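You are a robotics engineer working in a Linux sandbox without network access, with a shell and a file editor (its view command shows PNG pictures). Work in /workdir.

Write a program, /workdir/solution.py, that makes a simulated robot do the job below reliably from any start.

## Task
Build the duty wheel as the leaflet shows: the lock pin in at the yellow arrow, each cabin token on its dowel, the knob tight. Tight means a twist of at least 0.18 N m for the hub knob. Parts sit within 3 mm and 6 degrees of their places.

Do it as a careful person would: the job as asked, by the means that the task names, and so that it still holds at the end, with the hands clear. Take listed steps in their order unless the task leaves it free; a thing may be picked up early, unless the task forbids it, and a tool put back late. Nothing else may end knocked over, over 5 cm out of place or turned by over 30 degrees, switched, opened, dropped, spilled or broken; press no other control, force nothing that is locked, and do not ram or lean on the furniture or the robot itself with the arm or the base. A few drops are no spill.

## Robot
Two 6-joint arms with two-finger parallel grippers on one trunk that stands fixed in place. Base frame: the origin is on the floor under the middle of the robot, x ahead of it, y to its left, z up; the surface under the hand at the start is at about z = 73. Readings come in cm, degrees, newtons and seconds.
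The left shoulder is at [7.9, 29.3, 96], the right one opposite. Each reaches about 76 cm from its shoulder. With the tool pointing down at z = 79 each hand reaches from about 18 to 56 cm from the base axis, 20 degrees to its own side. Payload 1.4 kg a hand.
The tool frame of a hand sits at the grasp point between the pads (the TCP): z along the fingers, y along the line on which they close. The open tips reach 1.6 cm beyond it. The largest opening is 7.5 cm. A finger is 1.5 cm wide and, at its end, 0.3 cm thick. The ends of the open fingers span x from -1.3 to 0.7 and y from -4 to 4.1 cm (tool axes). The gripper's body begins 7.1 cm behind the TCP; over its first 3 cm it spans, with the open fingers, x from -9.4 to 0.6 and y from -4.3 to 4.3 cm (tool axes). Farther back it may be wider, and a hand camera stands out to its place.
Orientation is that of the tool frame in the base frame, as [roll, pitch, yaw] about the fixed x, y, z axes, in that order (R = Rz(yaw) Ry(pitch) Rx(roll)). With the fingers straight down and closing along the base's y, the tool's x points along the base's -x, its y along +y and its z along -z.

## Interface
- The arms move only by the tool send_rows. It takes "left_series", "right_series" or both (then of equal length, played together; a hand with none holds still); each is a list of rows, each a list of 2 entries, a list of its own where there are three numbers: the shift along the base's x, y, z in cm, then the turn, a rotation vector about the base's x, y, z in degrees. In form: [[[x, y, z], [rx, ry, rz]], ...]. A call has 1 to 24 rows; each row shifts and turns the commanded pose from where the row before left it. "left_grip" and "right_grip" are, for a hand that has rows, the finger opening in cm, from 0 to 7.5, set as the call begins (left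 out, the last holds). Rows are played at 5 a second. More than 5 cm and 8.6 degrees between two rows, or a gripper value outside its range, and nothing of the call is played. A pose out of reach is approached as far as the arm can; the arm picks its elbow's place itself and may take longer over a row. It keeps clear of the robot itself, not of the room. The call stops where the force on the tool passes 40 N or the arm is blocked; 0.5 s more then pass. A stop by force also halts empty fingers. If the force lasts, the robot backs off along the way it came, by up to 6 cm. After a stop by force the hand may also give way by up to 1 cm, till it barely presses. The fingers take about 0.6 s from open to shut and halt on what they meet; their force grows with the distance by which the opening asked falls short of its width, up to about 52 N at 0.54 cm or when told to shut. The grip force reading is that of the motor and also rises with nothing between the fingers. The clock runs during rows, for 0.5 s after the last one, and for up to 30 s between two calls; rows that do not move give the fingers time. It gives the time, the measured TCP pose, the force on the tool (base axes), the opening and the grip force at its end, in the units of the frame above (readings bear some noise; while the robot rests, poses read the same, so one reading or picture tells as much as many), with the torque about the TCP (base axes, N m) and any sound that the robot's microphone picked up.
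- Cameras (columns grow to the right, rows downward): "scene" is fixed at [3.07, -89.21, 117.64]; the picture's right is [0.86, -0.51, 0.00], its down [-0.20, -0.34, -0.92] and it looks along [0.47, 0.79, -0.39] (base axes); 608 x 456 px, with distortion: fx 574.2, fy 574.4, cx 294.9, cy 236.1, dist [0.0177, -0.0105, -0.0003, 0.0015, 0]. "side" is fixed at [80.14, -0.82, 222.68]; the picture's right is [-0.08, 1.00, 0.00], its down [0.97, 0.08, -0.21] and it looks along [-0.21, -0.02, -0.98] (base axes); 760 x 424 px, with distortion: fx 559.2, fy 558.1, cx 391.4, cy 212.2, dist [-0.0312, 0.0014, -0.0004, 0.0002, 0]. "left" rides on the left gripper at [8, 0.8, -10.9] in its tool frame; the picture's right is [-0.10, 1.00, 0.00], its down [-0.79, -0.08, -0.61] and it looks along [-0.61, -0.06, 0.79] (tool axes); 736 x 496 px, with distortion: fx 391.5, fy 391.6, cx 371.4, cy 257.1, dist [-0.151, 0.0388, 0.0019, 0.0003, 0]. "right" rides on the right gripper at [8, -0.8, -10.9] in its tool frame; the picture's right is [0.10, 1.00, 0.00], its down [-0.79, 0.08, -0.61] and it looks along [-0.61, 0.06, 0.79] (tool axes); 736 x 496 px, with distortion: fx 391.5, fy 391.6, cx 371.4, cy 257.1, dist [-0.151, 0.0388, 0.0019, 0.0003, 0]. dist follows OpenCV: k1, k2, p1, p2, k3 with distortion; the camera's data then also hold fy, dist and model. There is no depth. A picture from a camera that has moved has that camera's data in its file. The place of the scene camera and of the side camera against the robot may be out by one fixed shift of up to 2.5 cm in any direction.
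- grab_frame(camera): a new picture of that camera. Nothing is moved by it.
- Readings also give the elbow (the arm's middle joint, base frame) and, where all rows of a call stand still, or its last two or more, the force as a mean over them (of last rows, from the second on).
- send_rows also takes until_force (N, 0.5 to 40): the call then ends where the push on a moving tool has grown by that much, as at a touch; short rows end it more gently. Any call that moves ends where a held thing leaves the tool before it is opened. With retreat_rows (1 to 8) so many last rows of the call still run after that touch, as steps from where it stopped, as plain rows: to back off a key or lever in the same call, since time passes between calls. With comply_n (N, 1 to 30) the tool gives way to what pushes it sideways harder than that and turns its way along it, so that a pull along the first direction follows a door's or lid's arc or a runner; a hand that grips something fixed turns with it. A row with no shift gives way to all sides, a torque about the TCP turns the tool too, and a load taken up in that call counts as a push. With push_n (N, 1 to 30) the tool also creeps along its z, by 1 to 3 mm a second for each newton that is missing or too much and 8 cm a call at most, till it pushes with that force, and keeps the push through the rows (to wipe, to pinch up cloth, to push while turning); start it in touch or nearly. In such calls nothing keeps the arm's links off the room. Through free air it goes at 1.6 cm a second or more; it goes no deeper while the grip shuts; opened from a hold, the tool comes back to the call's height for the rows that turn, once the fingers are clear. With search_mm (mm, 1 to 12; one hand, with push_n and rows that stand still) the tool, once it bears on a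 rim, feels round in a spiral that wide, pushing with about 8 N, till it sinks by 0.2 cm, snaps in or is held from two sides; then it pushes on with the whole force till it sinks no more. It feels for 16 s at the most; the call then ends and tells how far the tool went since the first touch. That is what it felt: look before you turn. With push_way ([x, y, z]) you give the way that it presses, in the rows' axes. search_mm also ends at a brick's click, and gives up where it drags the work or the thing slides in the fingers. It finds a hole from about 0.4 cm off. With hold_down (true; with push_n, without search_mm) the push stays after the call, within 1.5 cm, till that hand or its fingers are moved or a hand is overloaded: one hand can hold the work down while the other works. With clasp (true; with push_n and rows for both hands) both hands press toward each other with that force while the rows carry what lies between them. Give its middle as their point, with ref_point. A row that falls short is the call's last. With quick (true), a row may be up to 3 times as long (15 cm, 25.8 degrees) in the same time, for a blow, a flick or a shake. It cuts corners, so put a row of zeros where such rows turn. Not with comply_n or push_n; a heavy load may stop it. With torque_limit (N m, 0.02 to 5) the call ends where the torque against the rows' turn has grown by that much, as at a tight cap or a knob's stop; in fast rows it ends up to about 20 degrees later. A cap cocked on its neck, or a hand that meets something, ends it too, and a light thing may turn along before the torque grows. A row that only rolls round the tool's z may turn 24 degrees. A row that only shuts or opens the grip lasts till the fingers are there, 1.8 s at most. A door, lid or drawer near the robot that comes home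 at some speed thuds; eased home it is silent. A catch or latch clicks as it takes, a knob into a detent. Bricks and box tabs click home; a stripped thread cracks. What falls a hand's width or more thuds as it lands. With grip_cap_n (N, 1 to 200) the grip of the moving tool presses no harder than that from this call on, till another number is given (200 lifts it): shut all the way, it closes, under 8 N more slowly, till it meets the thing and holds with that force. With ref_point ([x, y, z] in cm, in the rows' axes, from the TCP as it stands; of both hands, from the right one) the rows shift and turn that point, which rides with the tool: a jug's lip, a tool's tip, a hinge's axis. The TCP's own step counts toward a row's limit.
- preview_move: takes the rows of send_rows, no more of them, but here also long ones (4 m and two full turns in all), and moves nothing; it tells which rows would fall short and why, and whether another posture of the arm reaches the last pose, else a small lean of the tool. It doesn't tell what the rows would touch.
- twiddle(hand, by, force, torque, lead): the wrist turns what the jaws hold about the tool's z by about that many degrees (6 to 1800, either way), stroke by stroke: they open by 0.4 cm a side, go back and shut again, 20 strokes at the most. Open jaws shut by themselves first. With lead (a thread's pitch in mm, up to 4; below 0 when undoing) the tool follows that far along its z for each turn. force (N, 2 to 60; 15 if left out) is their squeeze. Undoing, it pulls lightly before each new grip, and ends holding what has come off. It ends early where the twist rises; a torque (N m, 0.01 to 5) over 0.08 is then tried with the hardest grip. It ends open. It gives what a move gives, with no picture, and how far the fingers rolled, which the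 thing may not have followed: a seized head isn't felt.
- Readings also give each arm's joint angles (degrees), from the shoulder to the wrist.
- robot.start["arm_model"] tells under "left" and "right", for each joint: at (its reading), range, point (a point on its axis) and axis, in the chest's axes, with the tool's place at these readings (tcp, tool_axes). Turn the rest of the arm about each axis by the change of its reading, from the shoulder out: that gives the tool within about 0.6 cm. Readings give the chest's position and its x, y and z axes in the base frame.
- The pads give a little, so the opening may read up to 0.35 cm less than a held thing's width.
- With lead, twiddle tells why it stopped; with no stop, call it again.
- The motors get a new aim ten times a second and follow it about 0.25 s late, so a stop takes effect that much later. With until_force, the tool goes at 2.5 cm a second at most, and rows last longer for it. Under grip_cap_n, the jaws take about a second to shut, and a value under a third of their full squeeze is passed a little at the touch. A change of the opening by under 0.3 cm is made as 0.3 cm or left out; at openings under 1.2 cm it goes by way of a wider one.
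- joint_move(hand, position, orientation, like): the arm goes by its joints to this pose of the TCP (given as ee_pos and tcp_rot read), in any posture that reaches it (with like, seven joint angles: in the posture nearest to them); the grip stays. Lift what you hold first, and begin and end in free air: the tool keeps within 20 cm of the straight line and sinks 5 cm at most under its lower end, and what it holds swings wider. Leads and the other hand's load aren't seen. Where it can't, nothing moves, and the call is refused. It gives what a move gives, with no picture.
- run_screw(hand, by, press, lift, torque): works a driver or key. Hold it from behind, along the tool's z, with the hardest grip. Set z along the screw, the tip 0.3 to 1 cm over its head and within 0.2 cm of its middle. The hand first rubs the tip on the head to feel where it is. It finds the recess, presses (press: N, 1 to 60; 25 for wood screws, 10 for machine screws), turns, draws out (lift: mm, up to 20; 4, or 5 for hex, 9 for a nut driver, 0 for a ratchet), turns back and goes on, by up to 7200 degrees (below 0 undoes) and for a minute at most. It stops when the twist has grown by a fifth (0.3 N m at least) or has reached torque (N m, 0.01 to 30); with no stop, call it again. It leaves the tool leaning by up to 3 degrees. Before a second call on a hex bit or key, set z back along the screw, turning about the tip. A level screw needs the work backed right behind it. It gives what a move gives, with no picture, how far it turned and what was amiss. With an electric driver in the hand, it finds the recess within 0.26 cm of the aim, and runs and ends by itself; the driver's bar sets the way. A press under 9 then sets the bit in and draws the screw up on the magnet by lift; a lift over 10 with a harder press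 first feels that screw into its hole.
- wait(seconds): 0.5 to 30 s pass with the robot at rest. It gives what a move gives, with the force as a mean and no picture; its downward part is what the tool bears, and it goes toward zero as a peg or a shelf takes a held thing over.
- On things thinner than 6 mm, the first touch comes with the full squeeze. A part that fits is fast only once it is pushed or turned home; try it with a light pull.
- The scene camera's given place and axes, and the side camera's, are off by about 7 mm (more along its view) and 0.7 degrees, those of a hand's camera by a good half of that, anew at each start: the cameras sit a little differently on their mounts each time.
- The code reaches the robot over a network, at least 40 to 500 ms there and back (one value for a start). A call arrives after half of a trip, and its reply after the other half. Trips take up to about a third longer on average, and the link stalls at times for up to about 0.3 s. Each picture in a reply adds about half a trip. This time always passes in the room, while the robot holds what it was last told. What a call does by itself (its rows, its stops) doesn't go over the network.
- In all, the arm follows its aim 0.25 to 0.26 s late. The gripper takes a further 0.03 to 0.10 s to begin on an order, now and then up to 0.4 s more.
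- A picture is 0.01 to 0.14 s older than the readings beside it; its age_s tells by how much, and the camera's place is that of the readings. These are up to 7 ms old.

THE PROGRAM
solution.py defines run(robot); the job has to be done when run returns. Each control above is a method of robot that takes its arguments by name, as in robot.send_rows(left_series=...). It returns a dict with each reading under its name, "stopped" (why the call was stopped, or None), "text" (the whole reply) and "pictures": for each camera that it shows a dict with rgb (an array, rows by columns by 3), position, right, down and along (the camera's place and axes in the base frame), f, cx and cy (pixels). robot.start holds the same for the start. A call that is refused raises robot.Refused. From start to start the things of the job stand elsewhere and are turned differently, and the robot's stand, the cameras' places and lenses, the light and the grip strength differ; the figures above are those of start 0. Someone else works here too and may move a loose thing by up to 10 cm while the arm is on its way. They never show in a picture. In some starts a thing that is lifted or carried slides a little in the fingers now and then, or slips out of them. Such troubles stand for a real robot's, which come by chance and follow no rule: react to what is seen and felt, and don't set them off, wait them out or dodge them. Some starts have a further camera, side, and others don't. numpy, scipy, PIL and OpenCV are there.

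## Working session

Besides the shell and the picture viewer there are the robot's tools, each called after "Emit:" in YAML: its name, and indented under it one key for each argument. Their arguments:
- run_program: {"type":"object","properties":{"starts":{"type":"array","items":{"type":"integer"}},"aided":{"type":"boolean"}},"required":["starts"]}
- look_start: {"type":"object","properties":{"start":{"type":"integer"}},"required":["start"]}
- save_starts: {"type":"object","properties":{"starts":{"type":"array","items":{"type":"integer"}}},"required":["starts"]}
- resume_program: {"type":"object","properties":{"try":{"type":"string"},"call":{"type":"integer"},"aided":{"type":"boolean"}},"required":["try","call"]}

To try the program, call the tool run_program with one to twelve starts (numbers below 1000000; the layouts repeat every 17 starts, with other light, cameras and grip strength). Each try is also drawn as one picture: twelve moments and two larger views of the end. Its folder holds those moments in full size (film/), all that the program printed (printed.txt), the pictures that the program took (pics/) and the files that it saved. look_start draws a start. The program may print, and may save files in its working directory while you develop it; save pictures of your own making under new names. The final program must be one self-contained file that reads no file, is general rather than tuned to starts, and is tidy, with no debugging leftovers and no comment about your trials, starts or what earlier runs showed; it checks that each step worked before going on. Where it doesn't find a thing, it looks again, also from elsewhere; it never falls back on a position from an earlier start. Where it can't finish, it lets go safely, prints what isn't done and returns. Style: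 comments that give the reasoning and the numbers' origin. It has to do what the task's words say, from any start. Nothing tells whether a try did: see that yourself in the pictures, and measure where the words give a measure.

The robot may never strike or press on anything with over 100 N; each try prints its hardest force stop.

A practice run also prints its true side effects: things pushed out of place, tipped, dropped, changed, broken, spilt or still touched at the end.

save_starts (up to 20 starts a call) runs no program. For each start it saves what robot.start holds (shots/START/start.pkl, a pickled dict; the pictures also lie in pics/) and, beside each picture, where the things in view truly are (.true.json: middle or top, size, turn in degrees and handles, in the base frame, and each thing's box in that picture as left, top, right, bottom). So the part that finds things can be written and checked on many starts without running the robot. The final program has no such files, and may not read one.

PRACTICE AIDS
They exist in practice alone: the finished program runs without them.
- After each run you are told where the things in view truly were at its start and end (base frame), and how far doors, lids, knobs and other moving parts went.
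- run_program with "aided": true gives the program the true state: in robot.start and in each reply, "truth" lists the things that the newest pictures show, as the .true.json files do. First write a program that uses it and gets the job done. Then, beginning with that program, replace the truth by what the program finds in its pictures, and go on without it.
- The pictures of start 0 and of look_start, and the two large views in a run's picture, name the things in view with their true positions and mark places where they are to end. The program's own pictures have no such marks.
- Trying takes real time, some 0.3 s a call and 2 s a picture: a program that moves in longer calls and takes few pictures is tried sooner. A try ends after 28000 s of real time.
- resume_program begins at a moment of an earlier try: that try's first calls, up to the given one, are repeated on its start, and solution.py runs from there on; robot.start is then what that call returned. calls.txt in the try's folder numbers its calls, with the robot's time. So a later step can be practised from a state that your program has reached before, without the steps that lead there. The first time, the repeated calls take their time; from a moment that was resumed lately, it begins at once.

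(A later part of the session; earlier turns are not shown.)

View /workdir/w/a.png

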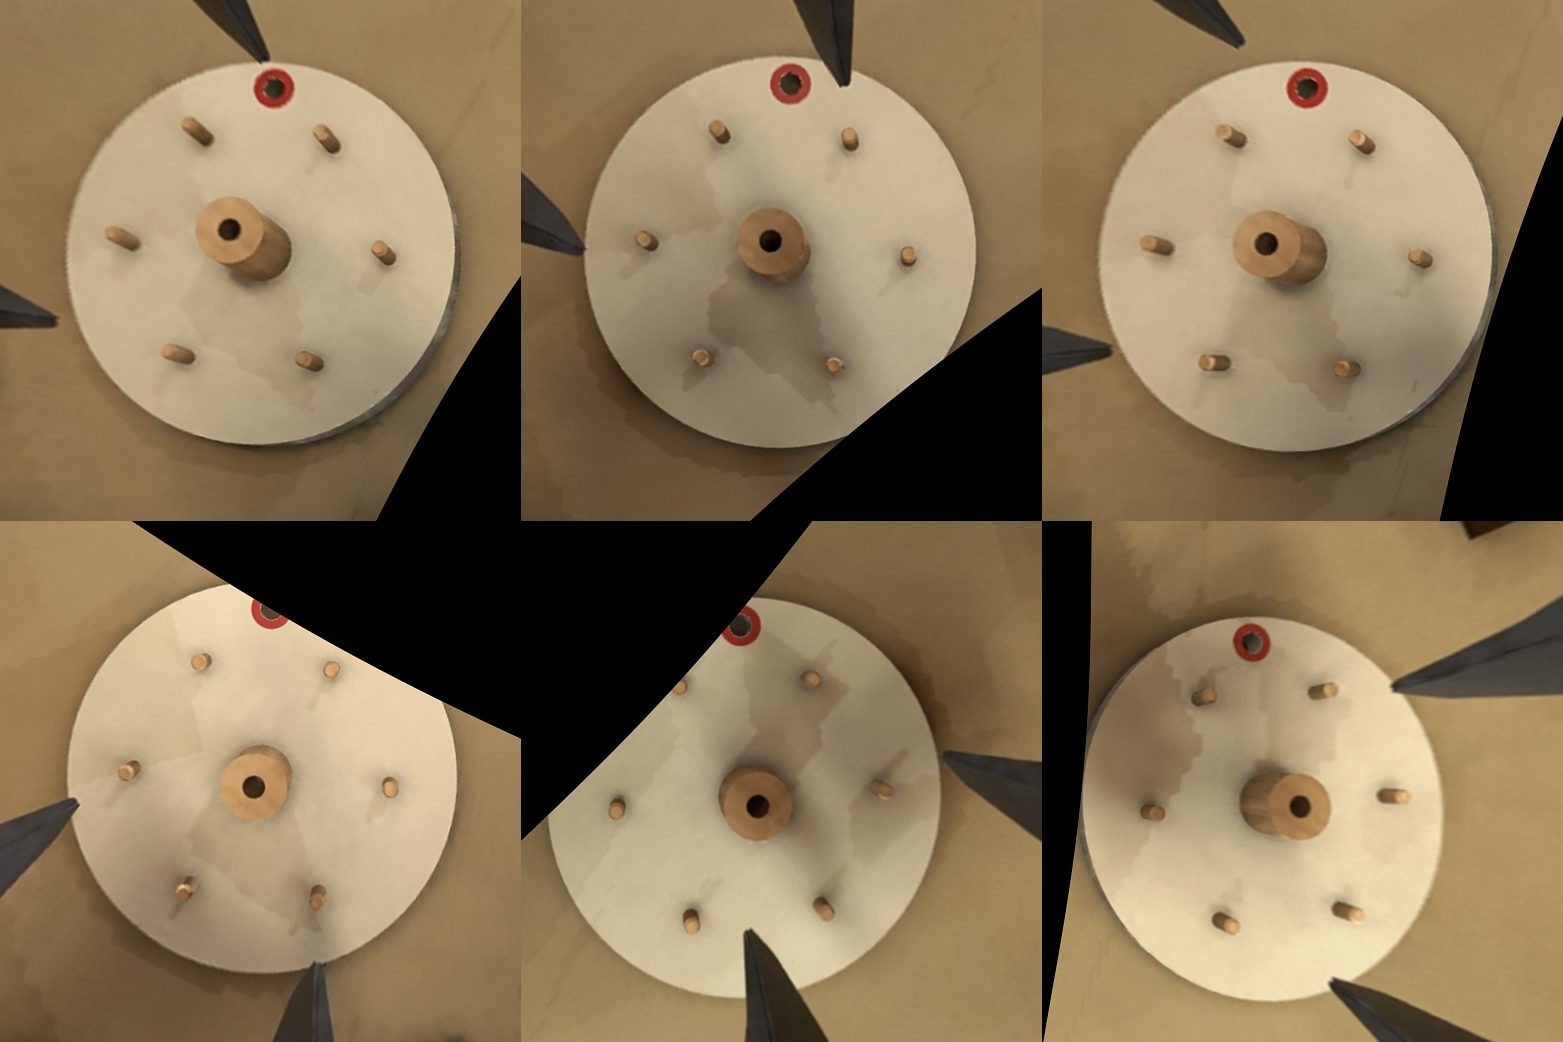

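```bash
cd /workdir; ls; ls src w runs; cat src/10_base.py; cat src/20_view.py
```

```text
pics
runs
shots
solution.py
src
start0
w
runs:
002_start0
003_start0
004_start0
005_start0
006_start0
007_start0
007_start3
008_start0

src:
10_base.py
20_view.py

w:
__pycache__
a.png
b.png
c.png
cal.pkl
dev.py
fits.pkl
kin0.py
last.sh
t1.py
t2.py
t3.py
t4.py
t5.py
t6.py
t7.py
vis.py
"""Build the duty wheel: spacer, disc, lock pin, six tokens, collar, knob."""
import itertools

import cv2
import numpy as np
from scipy.optimize import least_squares
from scipy.spatial.transform import Rotation

TABLE = 73.0
UP = np.array([0.0, 0.0, 1.0])


class Trouble(Exception):
    """A step went wrong in a way that a new look and a new attempt may mend."""


# ---------------------------------------------------------------- rotations

def turn(vector):
    """Matrix of a rotation vector in degrees."""
    return cv2.Rodrigues(np.radians(np.asarray(vector, float)))[0]


def turn_of(matrix):
    """Rotation vector of a matrix, in degrees."""
    return Rotation.from_matrix(matrix).as_rotvec(degrees=True)


def rot_x(a):
    return turn([a, 0, 0])


def rot_y(a):
    return turn([0, a, 0])


def rot_z(a):
    return turn([0, 0, a])


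def wrap(angle):
    return (angle + 180) % 360 - 180


def norm(vector):
    return float(np.linalg.norm(vector))


def heading(vector):
    return float(np.degrees(np.arctan2(vector[1], vector[0])))


def angle_between(a, b):
    return float(np.degrees(np.arctan2(norm(np.cross(a, b)), np.dot(a, b))))


def turn_onto(a, b):
    """Smallest rotation that takes the unit vector a to the unit vector b."""
    axis = np.cross(a, b)
    return turn(axis / (norm(axis) + 1e-12) * angle_between(a, b))


# --------------------------------------------------------------- kinematics
# Lengths and ranges are those of robot.start["arm_model"].  The six angles are
# counted alike for both arms: base, shoulder, elbow, wrist pitch, wrist swing, roll.

SHOULDER = {"left": np.array([6.0, 30.0, 96.0]), "right": np.array([6.0, -30.0, 96.0])}
UPPER_ARM, FOREARM, WRIST, TOOL = 26.4, np.array([24.5, 0, 6.0]), 7.4, np.array([4.4, 0, 16.63])
DOWN = np.diag([-1.0, 1.0, -1.0])
# A few degrees inside the stops, and the elbow 13 degrees short of straight, so that
# there is room for the command to lead the joint by its friction.
Q_LOW = np.array([-100.0, -80.0, 27.0, -83.0, -80.0, -113.0])
Q_HIGH = np.array([100.0, 110.0, 168.0, 83.0, 80.0, 113.0])


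def tool_axes(yaw, pitch, roll=0.0):
    """Fingers down, their tips tilted by pitch toward the heading yaw."""
    return rot_z(yaw) @ rot_y(-pitch) @ rot_x(roll) @ DOWN


def forward(side, q):
    slope = q[1] + q[2] - 90
    hand = rot_y(slope + q[3] - 90)
    wrist = rot_y(q[1])[:, 2] * UPPER_ARM + rot_y(slope) @ FOREARM - hand[:, 2] * WRIST + [2, 0, 0]
    base = rot_z(q[0])
    axes = base @ hand @ rot_x(q[4]) @ rot_z(q[5]) @ DOWN
    return SHOULDER[side] + base @ wrist + axes @ TOOL, axes


def inverse(side, place, axes):
    """Joint angles for a tool pose, or None where the arm is too short."""
    wrist = place - axes @ TOOL - SHOULDER[side]
    base = heading(wrist)
    m = rot_z(-base) @ axes @ DOWN
    hand = np.degrees(np.arctan2(m[0, 2], m[2, 2]))
    swing = np.degrees(np.arcsin(np.clip(-m[1, 2], -1, 1)))
    roll = np.degrees(np.arctan2(m[1, 0], m[1, 1]))
    x, _, z = rot_z(-base) @ wrist + rot_y(hand)[:, 2] * WRIST - [2, 0, 0]
    fore = norm(FOREARM)
    c = (x * x + z * z - UPPER_ARM ** 2 - fore ** 2) / (2 * UPPER_ARM * fore)
    if abs(c) > 1:
        return None
    bend = np.arccos(c)
    shoulder = np.degrees(np.arctan2(x, z) - np.arctan2(fore * np.sin(bend), UPPER_ARM + fore * c))
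    elbow = np.degrees(bend + np.arctan2(FOREARM[2], FOREARM[0]))
    return np.array([base, shoulder, elbow, hand - shoulder - elbow + 180, swing, roll])


def jacobian(side, q, point=(0, 0, 0)):
    """Shift (cm) of a point of the tool and the tool's turn (degrees) for a degree of each joint."""
    place, axes = forward(side, q)
    columns = []
    for step in np.eye(6) * 0.01:
        place2, axes2 = forward(side, q + step)
        spin = axes2 @ axes.T
        columns.append(np.r_[place2 - place + (axes2 - axes) @ point,
                             np.degrees([spin[2, 1], spin[0, 2], spin[1, 0]])] / 0.01)
    return np.array(columns).T


# ----------------------------------------------------------------- pictures

class View:
    """A picture with the pose of its camera; the colours are balanced on the table's."""

    def __init__(self, picture, place, axes, gain=1.0, hidden=None):
        self.place, self.axes = place, axes
        self.focal = np.array([picture["f"], picture.get("fy", picture["f"])])
        self.middle = np.array([picture["cx"], picture["cy"]])
        self.dist = np.array(picture.get("dist", [0] * 5), float)
        # The slight blur takes out most of the grain and leaves edges where they are.
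        self.rgb = cv2.GaussianBlur(np.float32(picture["rgb"] * gain), (0, 0), 0.7)
        self.hidden = np.zeros(self.rgb.shape[:2], np.float32) if hidden is None else hidden
        self.masks = {}

    def project(self, points):
        c = (np.asarray(points, float) - self.place) @ self.axes
        depth = np.maximum(c[..., 2], 1e-3)
        x, y = np.clip(c[..., 0] / depth, -3, 3), np.clip(c[..., 1] / depth, -3, 3)
        r = np.minimum(x * x + y * y, 3)
        k1, k2, p1, p2 = self.dist[:4]
        g = 1 + k1 * r + k2 * r * r
        return np.stack([x * g + 2 * p1 * x * y + p2 * (r + 2 * x * x),
                         y * g + 2 * p2 * x * y + p1 * (r + 2 * y * y)], -1) * self.focal + self.middle

    def on_level(self, pixel, z):
        """Where a pixel's ray meets the level z; None if it does not."""
        lens = np.array([[self.focal[0], 0, self.middle[0]], [0, self.focal[1], self.middle[1]], [0, 0, 1]])
        flat = cv2.undistortPointsIter(np.array([[pixel]], float), lens, self.dist, None, None, (3, 30, 1e-8))
        ray = self.axes @ np.r_[flat.ravel(), 1]
        return self.place + ray * (z - self.place[2]) / ray[2] if ray[2] < -0.05 else None

    def sees(self, points):
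        pixels = self.project(points)
        height, width = self.hidden.shape
        inside = ((pixels > 4) & (pixels < [width - 5, height - 5])).all(-1)
        ahead = (np.asarray(points) - self.place) @ self.axes[:, 2] > 3
        return inside & ahead & (sample(self.hidden, pixels) < 0.5)

    def mask(self, colour):
        if colour not in self.masks:
            self.masks[colour] = np.float32(COLOURS[colour](*self.channels()))
        return self.masks[colour]

    def channels(self):
        if "hsv" not in self.masks:
            hue, sat, _ = cv2.split(cv2.cvtColor(self.rgb, cv2.COLOR_RGB2HSV))
            self.masks["hsv"] = ((hue + 20) % 360 - 20, sat, *cv2.split(self.rgb))
        return self.masks["hsv"]

    def lightness(self, channel=0):
        """Logarithm of one channel: its steps are the same in light and in shade."""
        return np.log(self.rgb[..., channel] + 20)


# The table is scaled to this colour.  The classes below are drawn round the hue (degrees),
# saturation and channels that each material then has, with room for shade and glare.
TABLE_RGB = np.array([125.0, 100.0, 65.0])
COLOURS = {
    "red": lambda h, s, r, g, b: (h < 14) & (s > 0.3) & (r > 55),
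    "orange": lambda h, s, r, g, b: (h > 13) & (h < 29) & (s > 0.7) & (r > 60),
    "yellow": lambda h, s, r, g, b: (h > 39) & (h < 60) & (s > 0.62) & (r > 50),
    "green": lambda h, s, r, g, b: (h > 70) & (h < 150) & (g > 1.38 * b) & (g > 1.2 * r),
    "blue": lambda h, s, r, g, b: (h > 195) & (h < 255) & (s > 0.3) & (b > r + 16),
    "purple": lambda h, s, r, g, b: (h > 262) & (s > 0.25) & (r + b > 2 * g + 20),
    "brass": lambda h, s, r, g, b: (h > 24) & (h < 44) & (s > 0.76) & (r > 35),
    "black": lambda h, s, r, g, b: (r - b < 19 - 0.0 * r) & (b - r < 14) & (g < r + 4) & (r < 110),
    "brown": lambda h, s, r, g, b: (h < 24) & (s > 0.35) & (r < 100) & (r > 1.4 * g),
    "board": lambda h, s, r, g, b: (g > r + 3) & (g > b - 4) & (g < 130),
    "cream": lambda h, s, r, g, b: (h > 15) & (h < 60) & (s < 0.4) & (s > 0.12) & (b > 85),
}


def sample(image, pixels):
    flat = np.float32(pixels).reshape(-1, 2)
    padded = np.resize(flat, (-(-len(flat) // 1024), 1024, 2))  # remap wants a map of modest sides
    values = cv2.remap(image, padded, None, cv2.INTER_LINEAR, borderMode=cv2.BORDER_REPLICATE)
    return values.reshape((-1,) + image.shape[2:])[:len(flat)].reshape(pixels.shape[:-1] + image.shape[2:])


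def find_edges(view, key, pixels, normals, reach, floor):
    """How far along each normal the key image falls by more than floor, to a fraction of a pixel."""
    t = np.arange(-reach - 1, reach + 1.01, 0.5)
    profile = sample(key, pixels[:, None] + normals[:, None] * t[:, None])
    fall, t = profile[:, :-4] - profile[:, 4:], t[2:-2]
    # A near edge that is clear enough beats a stronger one farther off.
    best = (np.minimum(fall, 4 * floor + 0.2 * fall) * np.exp(-0.5 * (t / reach) ** 2)).argmax(1)
    offset, found = t[best], fall[np.arange(len(best)), best] > floor
    s = np.arange(-2.5, 2.51, 0.5)
    between = s[1:] - 0.25
    for _ in range(2):  # the middle of the colour change, which no threshold biases
        colours = sample(view.rgb, pixels[:, None] + normals[:, None] * (offset[:, None] + s)[..., None])
        change = (np.diff(colours, axis=1) * (colours[:, 8] - colours[:, 2])[:, None]).sum(-1)
        weight = np.maximum(change, 0) ** 2 * np.exp(-0.5 * (between / 1.8) ** 2) + 1e-9
        offset = offset + weight @ between / weight.sum(1)
    return offset, found & (np.abs(offset) < reach + 1)


class Marks:
    """Points on a thing's edges, in its own frame, and the image in which those edges show.

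    Seen from the camera, the key image is high on the left of the tangents.
    """

    def __init__(self, points, tangents, key, floor, weight=1.0):
        self.points, self.tangents, self.key, self.floor, self.weight = points, tangents, key, floor, weight


class Pose:
    """Where a thing stands; after a fit also which share of its edges were found, and how well."""

    def __init__(self, place, axes=np.eye(3)):
        self.place, self.axes = np.array(place, float), axes
        self.share, self.count, self.spread = 0.0, 0, np.full(6, np.inf)

    def at(self, points):
        return np.asarray(points, float) @ self.axes.T + self.place

    def local(self, points):
        return (np.asarray(points, float) - self.place) @ self.axes

    @property
    def yaw(self):
        return heading(self.axes[:, 0])

    @property
    def lean(self):
        return angle_between(self.axes[:, 2], UP)


def match_edges(view, pose, marks, reach, covered):
    """For each visible mark: its point, the edge found for it, the normal there and a weight."""
    rows = []
    for m in marks:
        world = pose.at(m.points)
        keep = view.sees(world)
        if covered is not None:
            keep &= sample(covered, view.project(world)) < 0.5
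        if not keep.any():
            continue
        pixels = view.project(world[keep])
        along = view.project(world[keep] + 0.01 * m.tangents[keep] @ pose.axes.T) - pixels
        normals = along[:, ::-1] * [-1, 1] / (np.linalg.norm(along, axis=1, keepdims=True) + 1e-12)
        offset, found = find_edges(view, m.key, pixels, normals, reach, m.floor)
        rows.append(np.c_[m.points[keep], pixels + normals * offset[:, None], normals, found * m.weight])
    return np.vstack(rows) if rows else np.zeros((0, 8))


def fit(view, guess, marks_for, leeway, reaches, covered=None):
    """Move a model until its marks lie on the picture's edges.

    leeway is how far the guess may be out: three shifts in cm, three turns in degrees.
    Edges are sought within each of the reaches (pixels) in turn.
    """
    pose = Pose(guess.place, guess.axes)
    prior = 1 / np.array(leeway, float) ** 2
    for reach in reaches:
        rows = match_edges(view, pose, marks_for(pose), reach, covered)
        if len(rows) < 6:
            return Pose(guess.place, guess.axes)
        points, targets, normals, weights = rows[:, :3], rows[:, 3:5], rows[:, 5:7], rows[:, 7]
        for _ in range(4):
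            world = pose.at(points)
            pixels = view.project(world)
            miss = ((targets - pixels) * normals).sum(1)
            slope = np.stack([((view.project(world + e) - pixels) * normals).sum(1) * 1000
                              for e in np.eye(3) / 1000], 1)
            slope = np.c_[slope, np.radians(np.cross(world - pose.place, slope))]
            # Edges more than half the reach off are most likely another thing's.
            w = weights / (1 + (2 * miss / reach) ** 2) ** 2 / (reach / 4) ** 2
            stiffness = slope.T @ (slope * w[:, None]) + np.diag(prior)
            back = np.r_[guess.place - pose.place, turn_of(guess.axes @ pose.axes.T)]
            step = np.linalg.solve(stiffness, slope.T @ (w * miss) + prior * back)
            pose.place, pose.axes = pose.place + step[:3], turn(step[3:]) @ pose.axes
    good = (weights > 0) & (np.abs(miss) < 1.5)
    pose.count, pose.share = int(good.sum()), float(good.mean())
    pose.spread = np.sqrt(np.diag(np.linalg.inv(stiffness)))
    pose.rows, pose.miss = rows, miss
    return pose


def line(a, b, count):
    a, b = np.array(a, float), np.array(b, float)
    return a + np.outer((np.arange(count) + 0.5) / count, b - a), np.tile((b - a) / norm(b - a), (count, 1))


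def circle(radius, z, count, middle=(0, 0)):
    a = np.arange(count) * 2 * np.pi / count
    return (np.c_[middle[0] + radius * np.cos(a), middle[1] + radius * np.sin(a), np.full(count, z)],
            np.c_[-np.sin(a), np.cos(a), np.zeros(count)])


def joined(pieces):
    return np.vstack([p[0] for p in pieces]), np.vstack([p[1] for p in pieces])


def lathe(profile, middle=(0, 0), count=72):
    """Points on a round thing with this profile of (radius, height)."""
    return np.vstack([circle(radius, z, count, middle)[0] for radius, z in profile])


def outline(view, pose, profile, middle=(0, 0), spacing=4.0):
    """Points and tangents, some pixels apart, on the outline of a convex round thing."""
    points = lathe(profile, middle)
    c = (pose.at(points) - view.place) @ view.axes
    flat = c[:, :2] / np.maximum(c[:, 2:], 0.5) * view.focal
    hull = cv2.convexHull(np.float32(flat), clockwise=True, returnPoints=False).ravel()
    hull = np.r_[hull, hull[0]]
    run = np.r_[0, np.cumsum(np.linalg.norm(np.diff(flat[hull], axis=0), axis=1))]
    at = np.linspace(0, run[-1], int(np.clip(run[-1] / spacing, 16, 160)), endpoint=False)
    piece = np.searchsorted(run, at, side="right") - 1
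    start, way = points[hull[piece]], points[hull[piece + 1]] - points[hull[piece]]
    part = (at - run[piece]) / (run[piece + 1] - run[piece])
    return start + way * part[:, None], way / np.linalg.norm(way, axis=1, keepdims=True)


def paint(view, canvas, points):
    """Fill the convex shape of these points into a mask."""
    if ((points - view.place) @ view.axes[:, 2]).max() > 1:
        cv2.fillConvexPoly(canvas, cv2.convexHull(np.int32(view.project(points).round())), 1)
    return canvas


def grown(mask, pixels):
    return cv2.dilate(mask, cv2.getStructuringElement(cv2.MORPH_ELLIPSE, (2 * pixels + 1,) * 2))
```

```bash
cd /workdir; cat w/dev.py; cat w/vis.py; cat solution.py
```

```text
import numpy as np, os, time, sys, pickle, json
from scipy.spatial.transform import Rotation as Rot
np.set_printoptions(precision=2,suppress=True,linewidth=170)
def RR(yaw,pitch,roll=0):
    return Rot.from_euler('ZYX',[yaw,-pitch,roll],degrees=True).as_matrix()@np.diag([-1.,1,-1])
class D:
    def __init__(s,robot):
        s.r=robot; s.st=dict(robot.start); s.log=[]; s.cmd={h:s.pose(h) for h in ('left','right')}; s.T={}; s.upd(robot.start)
    def upd(s,r):
        s.st.update(r)
        for t in r.get('truth') or []: s.T[t['name']]=t
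    def pose(s,h): return np.array(s.st[h+'_ee_pos']),Rot.from_euler('xyz',s.st[h+'_tcp_rot'],degrees=True).as_matrix()
    def go(s,h,p,R=None,grip=None,step=3,quiet=False,hold=0,**k):
        p0,R0=s.cmd[h]; R=R0 if R is None else R
        d=np.array(p,float)-p0; w=Rot.from_matrix(R@R0.T).as_rotvec(degrees=True)
        n=int(max(np.linalg.norm(d)/step,np.linalg.norm(w)/7))+1
        if grip is not None: k[h+'_grip']=grip
        r=s.r.send_rows(**{h+'_series':[[list(d/n),list(w/n)]]*n+[[[0,0,0],[0,0,0]]]*hold},**k); s.upd(r)
        s.cmd[h]=(np.array(p,float),R)
        if not quiet: s.show(h,r)
        return r
    def show(s,h,r):
        p,R=s.cmd[h]; pm,Rm=s.pose(h)
        extra=[l for l in r['text'].split('\n') if not l.startswith(('left_','right_','chest','t:')) and 'joints allow' not in l]
        print(h[0],'t',r.get('t'),'cmd',p,'err',pm-p,Rot.from_matrix(Rm@R.T).as_rotvec(degrees=True),'F',r[h+'_ft_force'],'T',r[h+'_wrist_torque'],'g',r[h+'_grip_width'],r[h+'_grasp_force'],r['stopped'] or '',*extra)
    def snap(s,c,tag=''):
        r=s.r.grab_frame(camera=c); s.upd(r)
        s.log.append(dict(cam=c,tag=tag,pic=r['pictures'][c],truth=dict(s.T),st={k:v for k,v in s.st.items() if k not in('pictures','truth','text')},cmd=dict(s.cmd)))
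        return r['pictures'][c]
    def save(s): pickle.dump(s.log,open('log.pkl','wb'))

def Rx(a): c,s=np.cos(np.radians(a)),np.sin(np.radians(a)); return np.array([[1,0,0],[0,c,-s],[0,s,c]])
def Ry(a): c,s=np.cos(np.radians(a)),np.sin(np.radians(a)); return np.array([[c,0,s],[0,1,0],[-s,0,c]])
def Rz(a): c,s=np.cos(np.radians(a)),np.sin(np.radians(a)); return np.array([[c,-s,0],[s,c,0],[0,0,1]])
FLIP=np.diag([-1.,1,-1]); BASE={'left':np.array([6,30,96.]),'right':np.array([6,-30,96.])}
def fk(h,q):
    a=q[1]+q[2]-90; b=a+q[3]-90
    w=np.array([2,0,0])+Ry(q[1])@[0,0,26.4]+Ry(a)@[24.5,0,6]+Ry(b)@[0,0,-7.4]
    R=Rz(q[0])@Ry(b)@Rx(q[4])@Rz(q[5])@FLIP
    return BASE[h]+Rz(q[0])@w+R@[4.4,0,16.63],R
def ik(h,p,R):
    w=p-R@[4.4,0,16.63]-BASE[h]; q1=np.degrees(np.arctan2(w[1],w[0]))
    b,q5,q6=Rot.from_matrix(Rz(-q1)@R@FLIP).as_euler('YXZ',degrees=True)
    j=Rz(-q1)@w-Ry(b)@[0,0,-7.4]-[2,0,0]; d=np.hypot(j[0],j[2]); l2=np.hypot(24.5,6)
    c=(d*d-26.4**2-l2*l2)/(2*26.4*l2)
    if abs(c)>1: return None
    e=np.arccos(c); q2=np.degrees(np.arctan2(j[0],j[2])-np.arctan2(l2*np.sin(e),26.4+l2*c))
    q3=np.degrees(e+np.arctan2(6,24.5))
    return np.array([q1,q2,q3,b-q2-q3+180,q5,q6])
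def jrows(d,h,qs,**k):
    rows=[]; p0,R0=d.cmd[h]
    for q in qs:
        p,R=fk(h,q); rows.append([list(p-p0),list(Rot.from_matrix(R@R0.T).as_rotvec(degrees=True))]); p0,R0=p,R
    r=d.r.send_rows(**{h+'_series':rows},**k); d.upd(r); d.cmd[h]=(p0,R0); return r

def jac(h,q):
    p,R=fk(h,q); J=np.zeros((6,6))
    for i in range(6):
        dq=np.array(q,float); dq[i]+=0.01; p2,R2=fk(h,dq)
        J[:3,i]=(p2-p)/0.01; J[3:,i]=Rot.from_matrix(R2@R.T).as_rotvec(degrees=True)/0.01
    return J
def qread(st,h):
    a=st[h+'_joint angles']; s=1 if h=='right' else -1
    q=np.array([s*a[0],a[1],a[3],a[4],s*(90-a[5]),-s*a[6]])
    p,R=fk(h,q); J=jac(h,q)
    Rm=Rot.from_euler('xyz',st[h+'_tcp_rot'],degrees=True).as_matrix()
    e=np.array(st[h+'_elbow'])-BASE[h]; q2=np.degrees(np.arctan2(np.hypot(e[0],e[1])*np.sign(e[0]*np.cos(np.radians(q[0]))+e[1]*np.sin(np.radians(q[0])))-2,e[2]))
    A=np.vstack([J[:3]/0.01,J[3:]/0.04,np.eye(6)/0.04,np.eye(6)[1:2]/0.03])
    b=np.r_[(st[h+'_ee_pos']-p)/0.01,Rot.from_matrix(Rm@R.T).as_rotvec(degrees=True)/0.04,np.zeros(6),(q2-q[1])/0.03]
    return q+np.linalg.lstsq(A,b,rcond=None)[0]

LO=np.array([-140,-85,16,-85,-85,-115]); HI=np.array([140,115,170,85,85,115])
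def okq(q): return q is not None and (q>LO).all() and (q<HI).all()
def jgo(d,h,q,hold=1,**k):
    qa=ik(h,*d.cmd[h]); pa,Ra=d.cmd[h]; pb,Rb=fk(h,q)
    n=int(max(np.linalg.norm(pb-pa)/3,np.abs(q-qa).max()/5,Rot.from_matrix(Rb@Ra.T).magnitude()*57.3/6))+1
    qs=[qa+(q-qa)*(i+1)/n for i in range(n)]+[q]*hold
    for i in range(0,len(qs),24): r=jrows(d,h,qs[i:i+24],**k)
    return r
def bearing(h,p): return np.degrees(np.arctan2(p[1]-BASE[h][1],p[0]-BASE[h][0]))
def lookpose(h,tgt,dist,yaw,pitch,roll=0,off=0):
    R=RR(yaw,pitch,roll); a=np.radians(37.7-off)
    c=np.array(tgt)-dist*(R@[-np.sin(a),0,np.cos(a)])
    return c-R@[8,0,-10.9],R
import numpy as np, cv2, pickle
from dev import *
class Cam:
    def __init__(s,pic):
        s.img=np.ascontiguousarray(pic['rgb']); s.p=np.array(pic['position'],float)
        u,_,vt=np.linalg.svd(np.c_[pic['right'],pic['down'],pic['along']]); s.R=u@vt
        s.f=np.array([pic['f'],pic['fy']]); s.c=np.array([pic['cx'],pic['cy']]); s.d=np.array(pic['dist'],float)
        s.K=np.array([[s.f[0],0,s.c[0]],[0,s.f[1],s.c[1]],[0,0,1]])
    def pix(s,X):
        z=np.maximum(X[...,2],1e-3); x=X[...,0]/z; y=X[...,1]/z; r=np.minimum(x*x+y*y,3); k1,k2,p1,p2,_=s.d
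        g=1+k1*r+k2*r*r
        return np.stack([x*g+2*p1*x*y+p2*(r+2*x*x),y*g+p1*(r+2*y*y)+2*p2*x*y],-1)*s.f+s.c
    def proj(s,X): return s.pix((np.asarray(X,float)-s.p)@s.R)
    def rays(s,uv):
        uv=np.asarray(uv,float); n=cv2.undistortPointsIter(uv.reshape(-1,1,2),s.K,s.d,None,None,(3,30,1e-8)).reshape(-1,2)
        return (np.c_[n,np.ones(len(n))]@s.R.T).reshape(uv.shape[:-1]+(3,))
    def onz(s,uv,z):
        r=s.rays(uv); return s.p+r*((z-s.p[2])/r[...,2:3])
    def plan(s,c,half,res,z,yaw=0):
        g=np.arange(-half,half+1e-6,res); X,Y=np.meshgrid(g,-g)
        P=np.stack([X,Y,0*X],-1)@Rz(yaw).T+[c[0],c[1],z]
        uv=s.proj(P).astype(np.float32); return cv2.remap(s.img,uv[...,0],uv[...,1],cv2.INTER_CUBIC)
def show(name,ims,cols=2):
    ims=list(ims)
    while len(ims)%cols: ims.append(ims[0]*0)
    cv2.imwrite(f'/workdir/w/{name}.png',np.vstack([np.hstack(ims[i:i+cols]) for i in range(0,len(ims),cols)])[:,:,::-1])
def load(r): return pickle.load(open(f'/workdir/runs/{r}/log.pkl','rb'))

def sample(img,uv):
    uv=uv.astype(np.float32); sh=uv.shape[:-1]; uv=uv.reshape(sh[0],-1,2)
    return cv2.remap(img,uv[...,0],uv[...,1],cv2.INTER_LINEAR,borderMode=cv2.BORDER_REPLICATE).reshape(sh+img.shape[2:])
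def find_edges(cam,key,uv,n,reach,floor):
    """offset along n at which key falls; then refined on the colour picture"""
    t=np.arange(-reach-1,reach+1.01,0.5)
    prof=sample(key,uv[:,None]+n[:,None]*t[:,None])
    g=prof[:,:-4]-prof[:,4:]; t=t[2:-2]
    k=(np.minimum(g,4*floor+0.2*g)*np.exp(-0.5*(t/reach)**2)).argmax(1); i=np.arange(len(k))
    off=t[k]; ok=g[i,k]>floor
    s=np.arange(-2.5,2.51,0.5)
    for _ in range(2):
        c=sample(cam.lin,uv[:,None]+n[:,None]*(off[:,None]+s)[...,None])
        d=np.diff(c,axis=1); way=c[:,8]-c[:,2]
        w=np.maximum((d*way[:,None]).sum(-1),0)**2*np.exp(-0.5*((s[1:]-.25)/1.8)**2)+1e-12
        off=off+(w*(s[1:]-.25)).sum(1)/w.sum(1)
    return off,ok&(np.abs(off)<reach+1)
def seg(a,b,step):
    a,b=np.array(a,float),np.array(b,float); n=max(int(np.linalg.norm(b-a)/step),1)
    return a+(b-a)*((np.arange(n)+.5)/n)[:,None],np.tile((b-a)/np.linalg.norm(b-a),(n,1))
def ring(r,z,n=36,c=(0,0)):
    a=np.arange(n)*2*np.pi/n
    return np.c_[c[0]+r*np.cos(a),c[1]+r*np.sin(a),np.full(n,z)],np.c_[-np.sin(a),np.cos(a),0*a]
G=dict(half=15.,thick=1.2,t0=10.26,t1=14.6,tw=.1,a0=10.42,a1=14.38,aw=1.8,hr=8.6,hd=.6)
def board_marks(eye,G=G):
    """contours run with the bright side on their left as seen from above; z=0 is the board's top"""
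    out=[]
    for k in range(1,6):
        Q=Rz(60*k); w=G['tw']; a,b=G['t0'],G['t1']
        for p,q,st in(((w,a+.15,0),(w,b-.15,0),.35),((-w,b-.15,0),(-w,a+.15,0),.35),((w/3,b,0),(-w/3,b,0),w/5),((-w/3,a,0),(w/3,a,0),w/5)):
            out.append(seg(Q@p,Q@q,st)+('tick',))
    tri=[(0,G['a0'],0),(G['aw'],G['a1'],0),(-G['aw'],G['a1'],0)]
    for k in range(3):
        X,T=seg(tri[k],tri[(k+1)%3],.3); out.append((X[1:-1],T[1:-1],'arrow'))
    for k in range(4):
        Q=Rz(90*k); h=G['half']; z=-G['thick'] if (Q.T@eye)[1]>h else 0
        out.append(seg(Q@[-h+.5,h,z],Q@[h-.5,h,z],.7)+('edge' if z==0 else 'foot',))
    for k in range(6):
        X,T=ring(G['hd'],0,10,(Rz(60*k)@[0,G['hr'],0])[:2]); out.append((X,-T,'hole'))
    return np.vstack([o[0] for o in out]),np.vstack([o[1] for o in out]),np.concatenate([[o[2]]*len(o[0]) for o in out])
def normals(cam,X,T):
    uv=cam.proj(X); d=cam.proj(X+0.01*T)-uv; d/=np.linalg.norm(d,axis=1)[:,None]+1e-12
    return uv,np.c_[-d[:,1],d[:,0]]
def prep(cam):
    cam.lin=cv2.GaussianBlur((cam.img.astype(np.float32)/255)**GAM,(0,0),0.6)
    cam.key=np.log(cv2.GaussianBlur(cam.img[...,0].astype(np.float32),(0,0),0.7)+20)
GAM=1.0
def visible(cam,X,uv,mask=None):
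    Xc=(X-cam.p)@cam.R; h,w=cam.img.shape[:2]
    ok=(Xc[:,2]>3)&(np.hypot(Xc[:,0],Xc[:,1])<1.6*Xc[:,2])&(uv[:,0]>4)&(uv[:,0]<w-5)&(uv[:,1]>4)&(uv[:,1]<h-5)
    if mask is not None: ok&=sample(mask,uv[:,None])[:,0]<0.5
    return ok
def solve(cam,R,t,X,tgt,n,wt,R0,t0,sig,scale):
    for it in range(5):
        W=X@R.T; uv=cam.proj(W+t); r=((tgt-uv)*n).sum(1)
        g=np.stack([((cam.proj(W+t+0.001*e)-uv)*n).sum(1)/0.001 for e in np.eye(3)],1)
        J=np.c_[g,np.radians(np.cross(W,g))]
        w=wt/(1+(r/scale)**2)**2/(0.5*scale)**2
        e=np.r_[t0-t,Rot.from_matrix(R0@R.T).as_rotvec(degrees=True)]
        H=J.T@(J*w[:,None])+np.diag(1/sig**2)
        d=np.linalg.solve(H,J.T@(w*r)+e/sig**2)
        t=t+d[:3]; R=Rot.from_rotvec(d[3:],degrees=True).as_matrix()@R
    return R,t,r,H
def fit_board(cam,R,t,mask,reaches=(14,10,7,4,2.5,2),sig=np.array([3,3,3,4,4,4.]),G=G):
    R0,t0=R,t
    for reach in reaches:
        X,T,kind=board_marks(R.T@(cam.p-t),G); uv,n=normals(cam,X@R.T+t,T@R.T)
        v=visible(cam,X@R.T+t,uv,mask); X,uv,n,kind=X[v],uv[v],n[v],kind[v]
        off,ok=find_edges(cam,cam.key,uv,n,reach,0.1)
        wt=ok*np.where((kind=='foot')|(kind=='hole'),.3,1)
        R,t,r,H=solve(cam,R,t,X,uv+n*off[:,None],n,wt,R0,t0,sig,reach*.5)
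    return R,t,dict(X=X,tgt=uv+n*off[:,None],n=n,ok=ok,r=r,kind=kind,H=H,idx=np.nonzero(v)[0])
def coarse_board(cam,c,yaw,span=4):
    res=.2; im=cam.plan(c,16+span,res,74.2,yaw).astype(np.float32)
    g=cv2.medianBlur((im[...,1]>im[...,0]+2).astype(np.uint8),7).astype(np.float32)
    k=np.log(im[...,0]+20); b=np.clip(k-cv2.medianBlur(k,5)*0-cv2.GaussianBlur(k,(0,0),5),0,.6)*cv2.GaussianBlur(g,(0,0),4)
    best=None
    for a in np.arange(-6,6.1,1.5):
        T=np.zeros((161,161),np.float32); S=T.copy(); px=lambda P:np.round((np.array(P)@Rz(a).T)[:,:2]*[1,-1]/res+80).astype(np.int32)
        for j in range(1,6): cv2.polylines(T,[px([Rz(60*j)@[0,10.2,0],Rz(60*j)@[0,14.4,0]])],0,1.,2)
        cv2.fillPoly(T,[px([(0,10.2,0),(1.8,14.3,0),(-1.8,14.3,0)])],.6)
        cv2.fillPoly(S,[px([(15,15,0),(-15,15,0),(-15,-15,0),(15,-15,0)])],1.)
        T=cv2.GaussianBlur(T,(0,0),1.5)-cv2.GaussianBlur(T,(0,0),5)
        m=cv2.matchTemplate(b,T,cv2.TM_CCORR)+0.01*cv2.matchTemplate(g,S-.7,cv2.TM_CCORR)
        _,v,_,l=cv2.minMaxLoc(m)
        if best is None or v>best[0]: best=(v,a,l)
    _,a,l=best
    return Rz(yaw+a),np.r_[c[:2],74.2]+Rz(yaw)@[l[0]*res-span,span-l[1]*res,0]
def draw(cam,info,k=1):
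    im=cv2.resize(cam.img,None,fx=k,fy=k,interpolation=cv2.INTER_CUBIC)
    for p,ok,r in zip(info['tgt'],info['ok'],info['r']):
        cv2.circle(im,tuple(((p+.5)*k-.5).round().astype(int).tolist()),1,(0,255,0) if ok and abs(r)<1 else (255,0,0) if ok else (0,0,255),-1)
    return im
def fmask(L,h):
    ims=np.array([l['pic']['rgb'] for l in L if l['cam']==h],np.float32)
    s=np.percentile((ims.max(-1)-ims.min(-1))/(ims.max(-1)+10),90,axis=0); 
    m=cv2.morphologyEx((cv2.GaussianBlur(s,(0,0),2)<.38).astype(np.uint8),cv2.MORPH_OPEN,np.ones((5,5)))
    return cv2.dilate(m,np.ones((9,9))).astype(np.float32)
FINGER=np.array([[0.49,1.81,-3.59],[0.48,0.76,-1.04],[0.46,0.28,1.7],[0.46,0.02,1.76],[-0.9,-0.03,1.45],[-4.06,0.13,-2.15]])
def mount0(h):
    s=1 if h=='left' else -1
    u,_,vt=np.linalg.svd(np.array([[-.0977*s,.9952,0],[-.787,-.0772*s,-.6121],[-.6091,-.06*s,.7908]]).T)
    return np.array([8,.8*s,-10.9]),u@vt
def finger_marks(w):
    X=[];T=[]
    for s in(1,-1):
        P=(FINGER+[0,w/2,0])*[1,s,1]
        for k,n in ((0,8),(1,8),(3,5),(4,8)):
            f=np.linspace(.15,.85,n); X.append(P[k]+(P[k+1]-P[k])*f[:,None]); T.append(np.tile((P[k+1]-P[k])*s,(n,1)))
    return np.vstack(X),np.vstack(T)
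def fit_mount(pics,h,w=7.5):
    cs=[]
    for p in pics: c=Cam(p); c.p,c.R=mount0(h); prep(c); cs.append(c)
    X,T=finger_marks(w); t=np.zeros(3)
    for reach in (25,14,8,4,3):
        uv,n=normals(c,X+t,T); o=[find_edges(c,-c.key,uv,n,reach,.12) for c in cs]; k=len(cs)
        _,t,r,H=solve(c,np.eye(3),t,np.tile(X,(k,1)),np.vstack([uv+n*a[:,None] for a,b in o]),np.tile(n,(k,1)),np.concatenate([b for a,b in o])*1.,np.eye(3),np.zeros(3),np.r_[.5,.5,.5,1e-3,1e-3,1e-3],reach*.6)
    return mount0(h)[0]-t
def hand_mask(pic,h,mp,w,grow=4):
    c=Cam(pic); c.p,c.R=mp,mount0(h)[1]; m=np.zeros(c.img.shape[:2],np.uint8)
    P=np.vstack([FINGER[::-1],[[.4,2.6,-4.8],[.4,2.7,-6.5],[.4,-.1,-6.5],[-8,0,-6.5]]])
    for s in(1,-1):
        Q=c.proj((P+[0,w/2,0])*[1,s,1])
        for idx in([1,2,3,4],[0,1,4,5,8],[0,5,6,7,8,9]): cv2.fillConvexPoly(m,cv2.convexHull(Q[idx].round().astype(np.int32)),1)
    m[int(c.proj([.4,0,-5.6])[1]):]=1
    return cv2.dilate(m,np.ones((2*grow+1,)*2)).astype(np.float32)
import sys; sys.path.insert(0,'/workdir/w')
from dev import *
def run(robot):
    d=D(robot)
    C=np.array(d.T['dowel disc']['centre'])
    d.go('right',C+[-2,0,6],RR(0,0),quiet=True)
    d.go('left',[38,40,90],RR(0,0),quiet=True)
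    for g in (7.5,6,4.2,2.8,1.8,0):
        r=robot.send_rows(left_series=[[[0,0,0],[0,0,0]]]*4,right_series=[[[0,0,0],[0,0,0]]]*4,left_grip=g,right_grip=g); d.upd(r)
        print(g,r['left_grip_width'],r['right_grip_width'],r['left_grasp_force'],r['right_grasp_force'])
        d.snap('right','g'); d.snap('left','g')
    d.go('right',[40,-25,92],RR(0,0),quiet=True,grip=7.5)
    d.go('right',[45,-6,92],RR(0,0),quiet=True)
    d.go('left',[44,9,92],RR(-80,50),quiet=True,grip=7.5)
    d.snap('left','other'); d.snap('scene')
    d.save()
```

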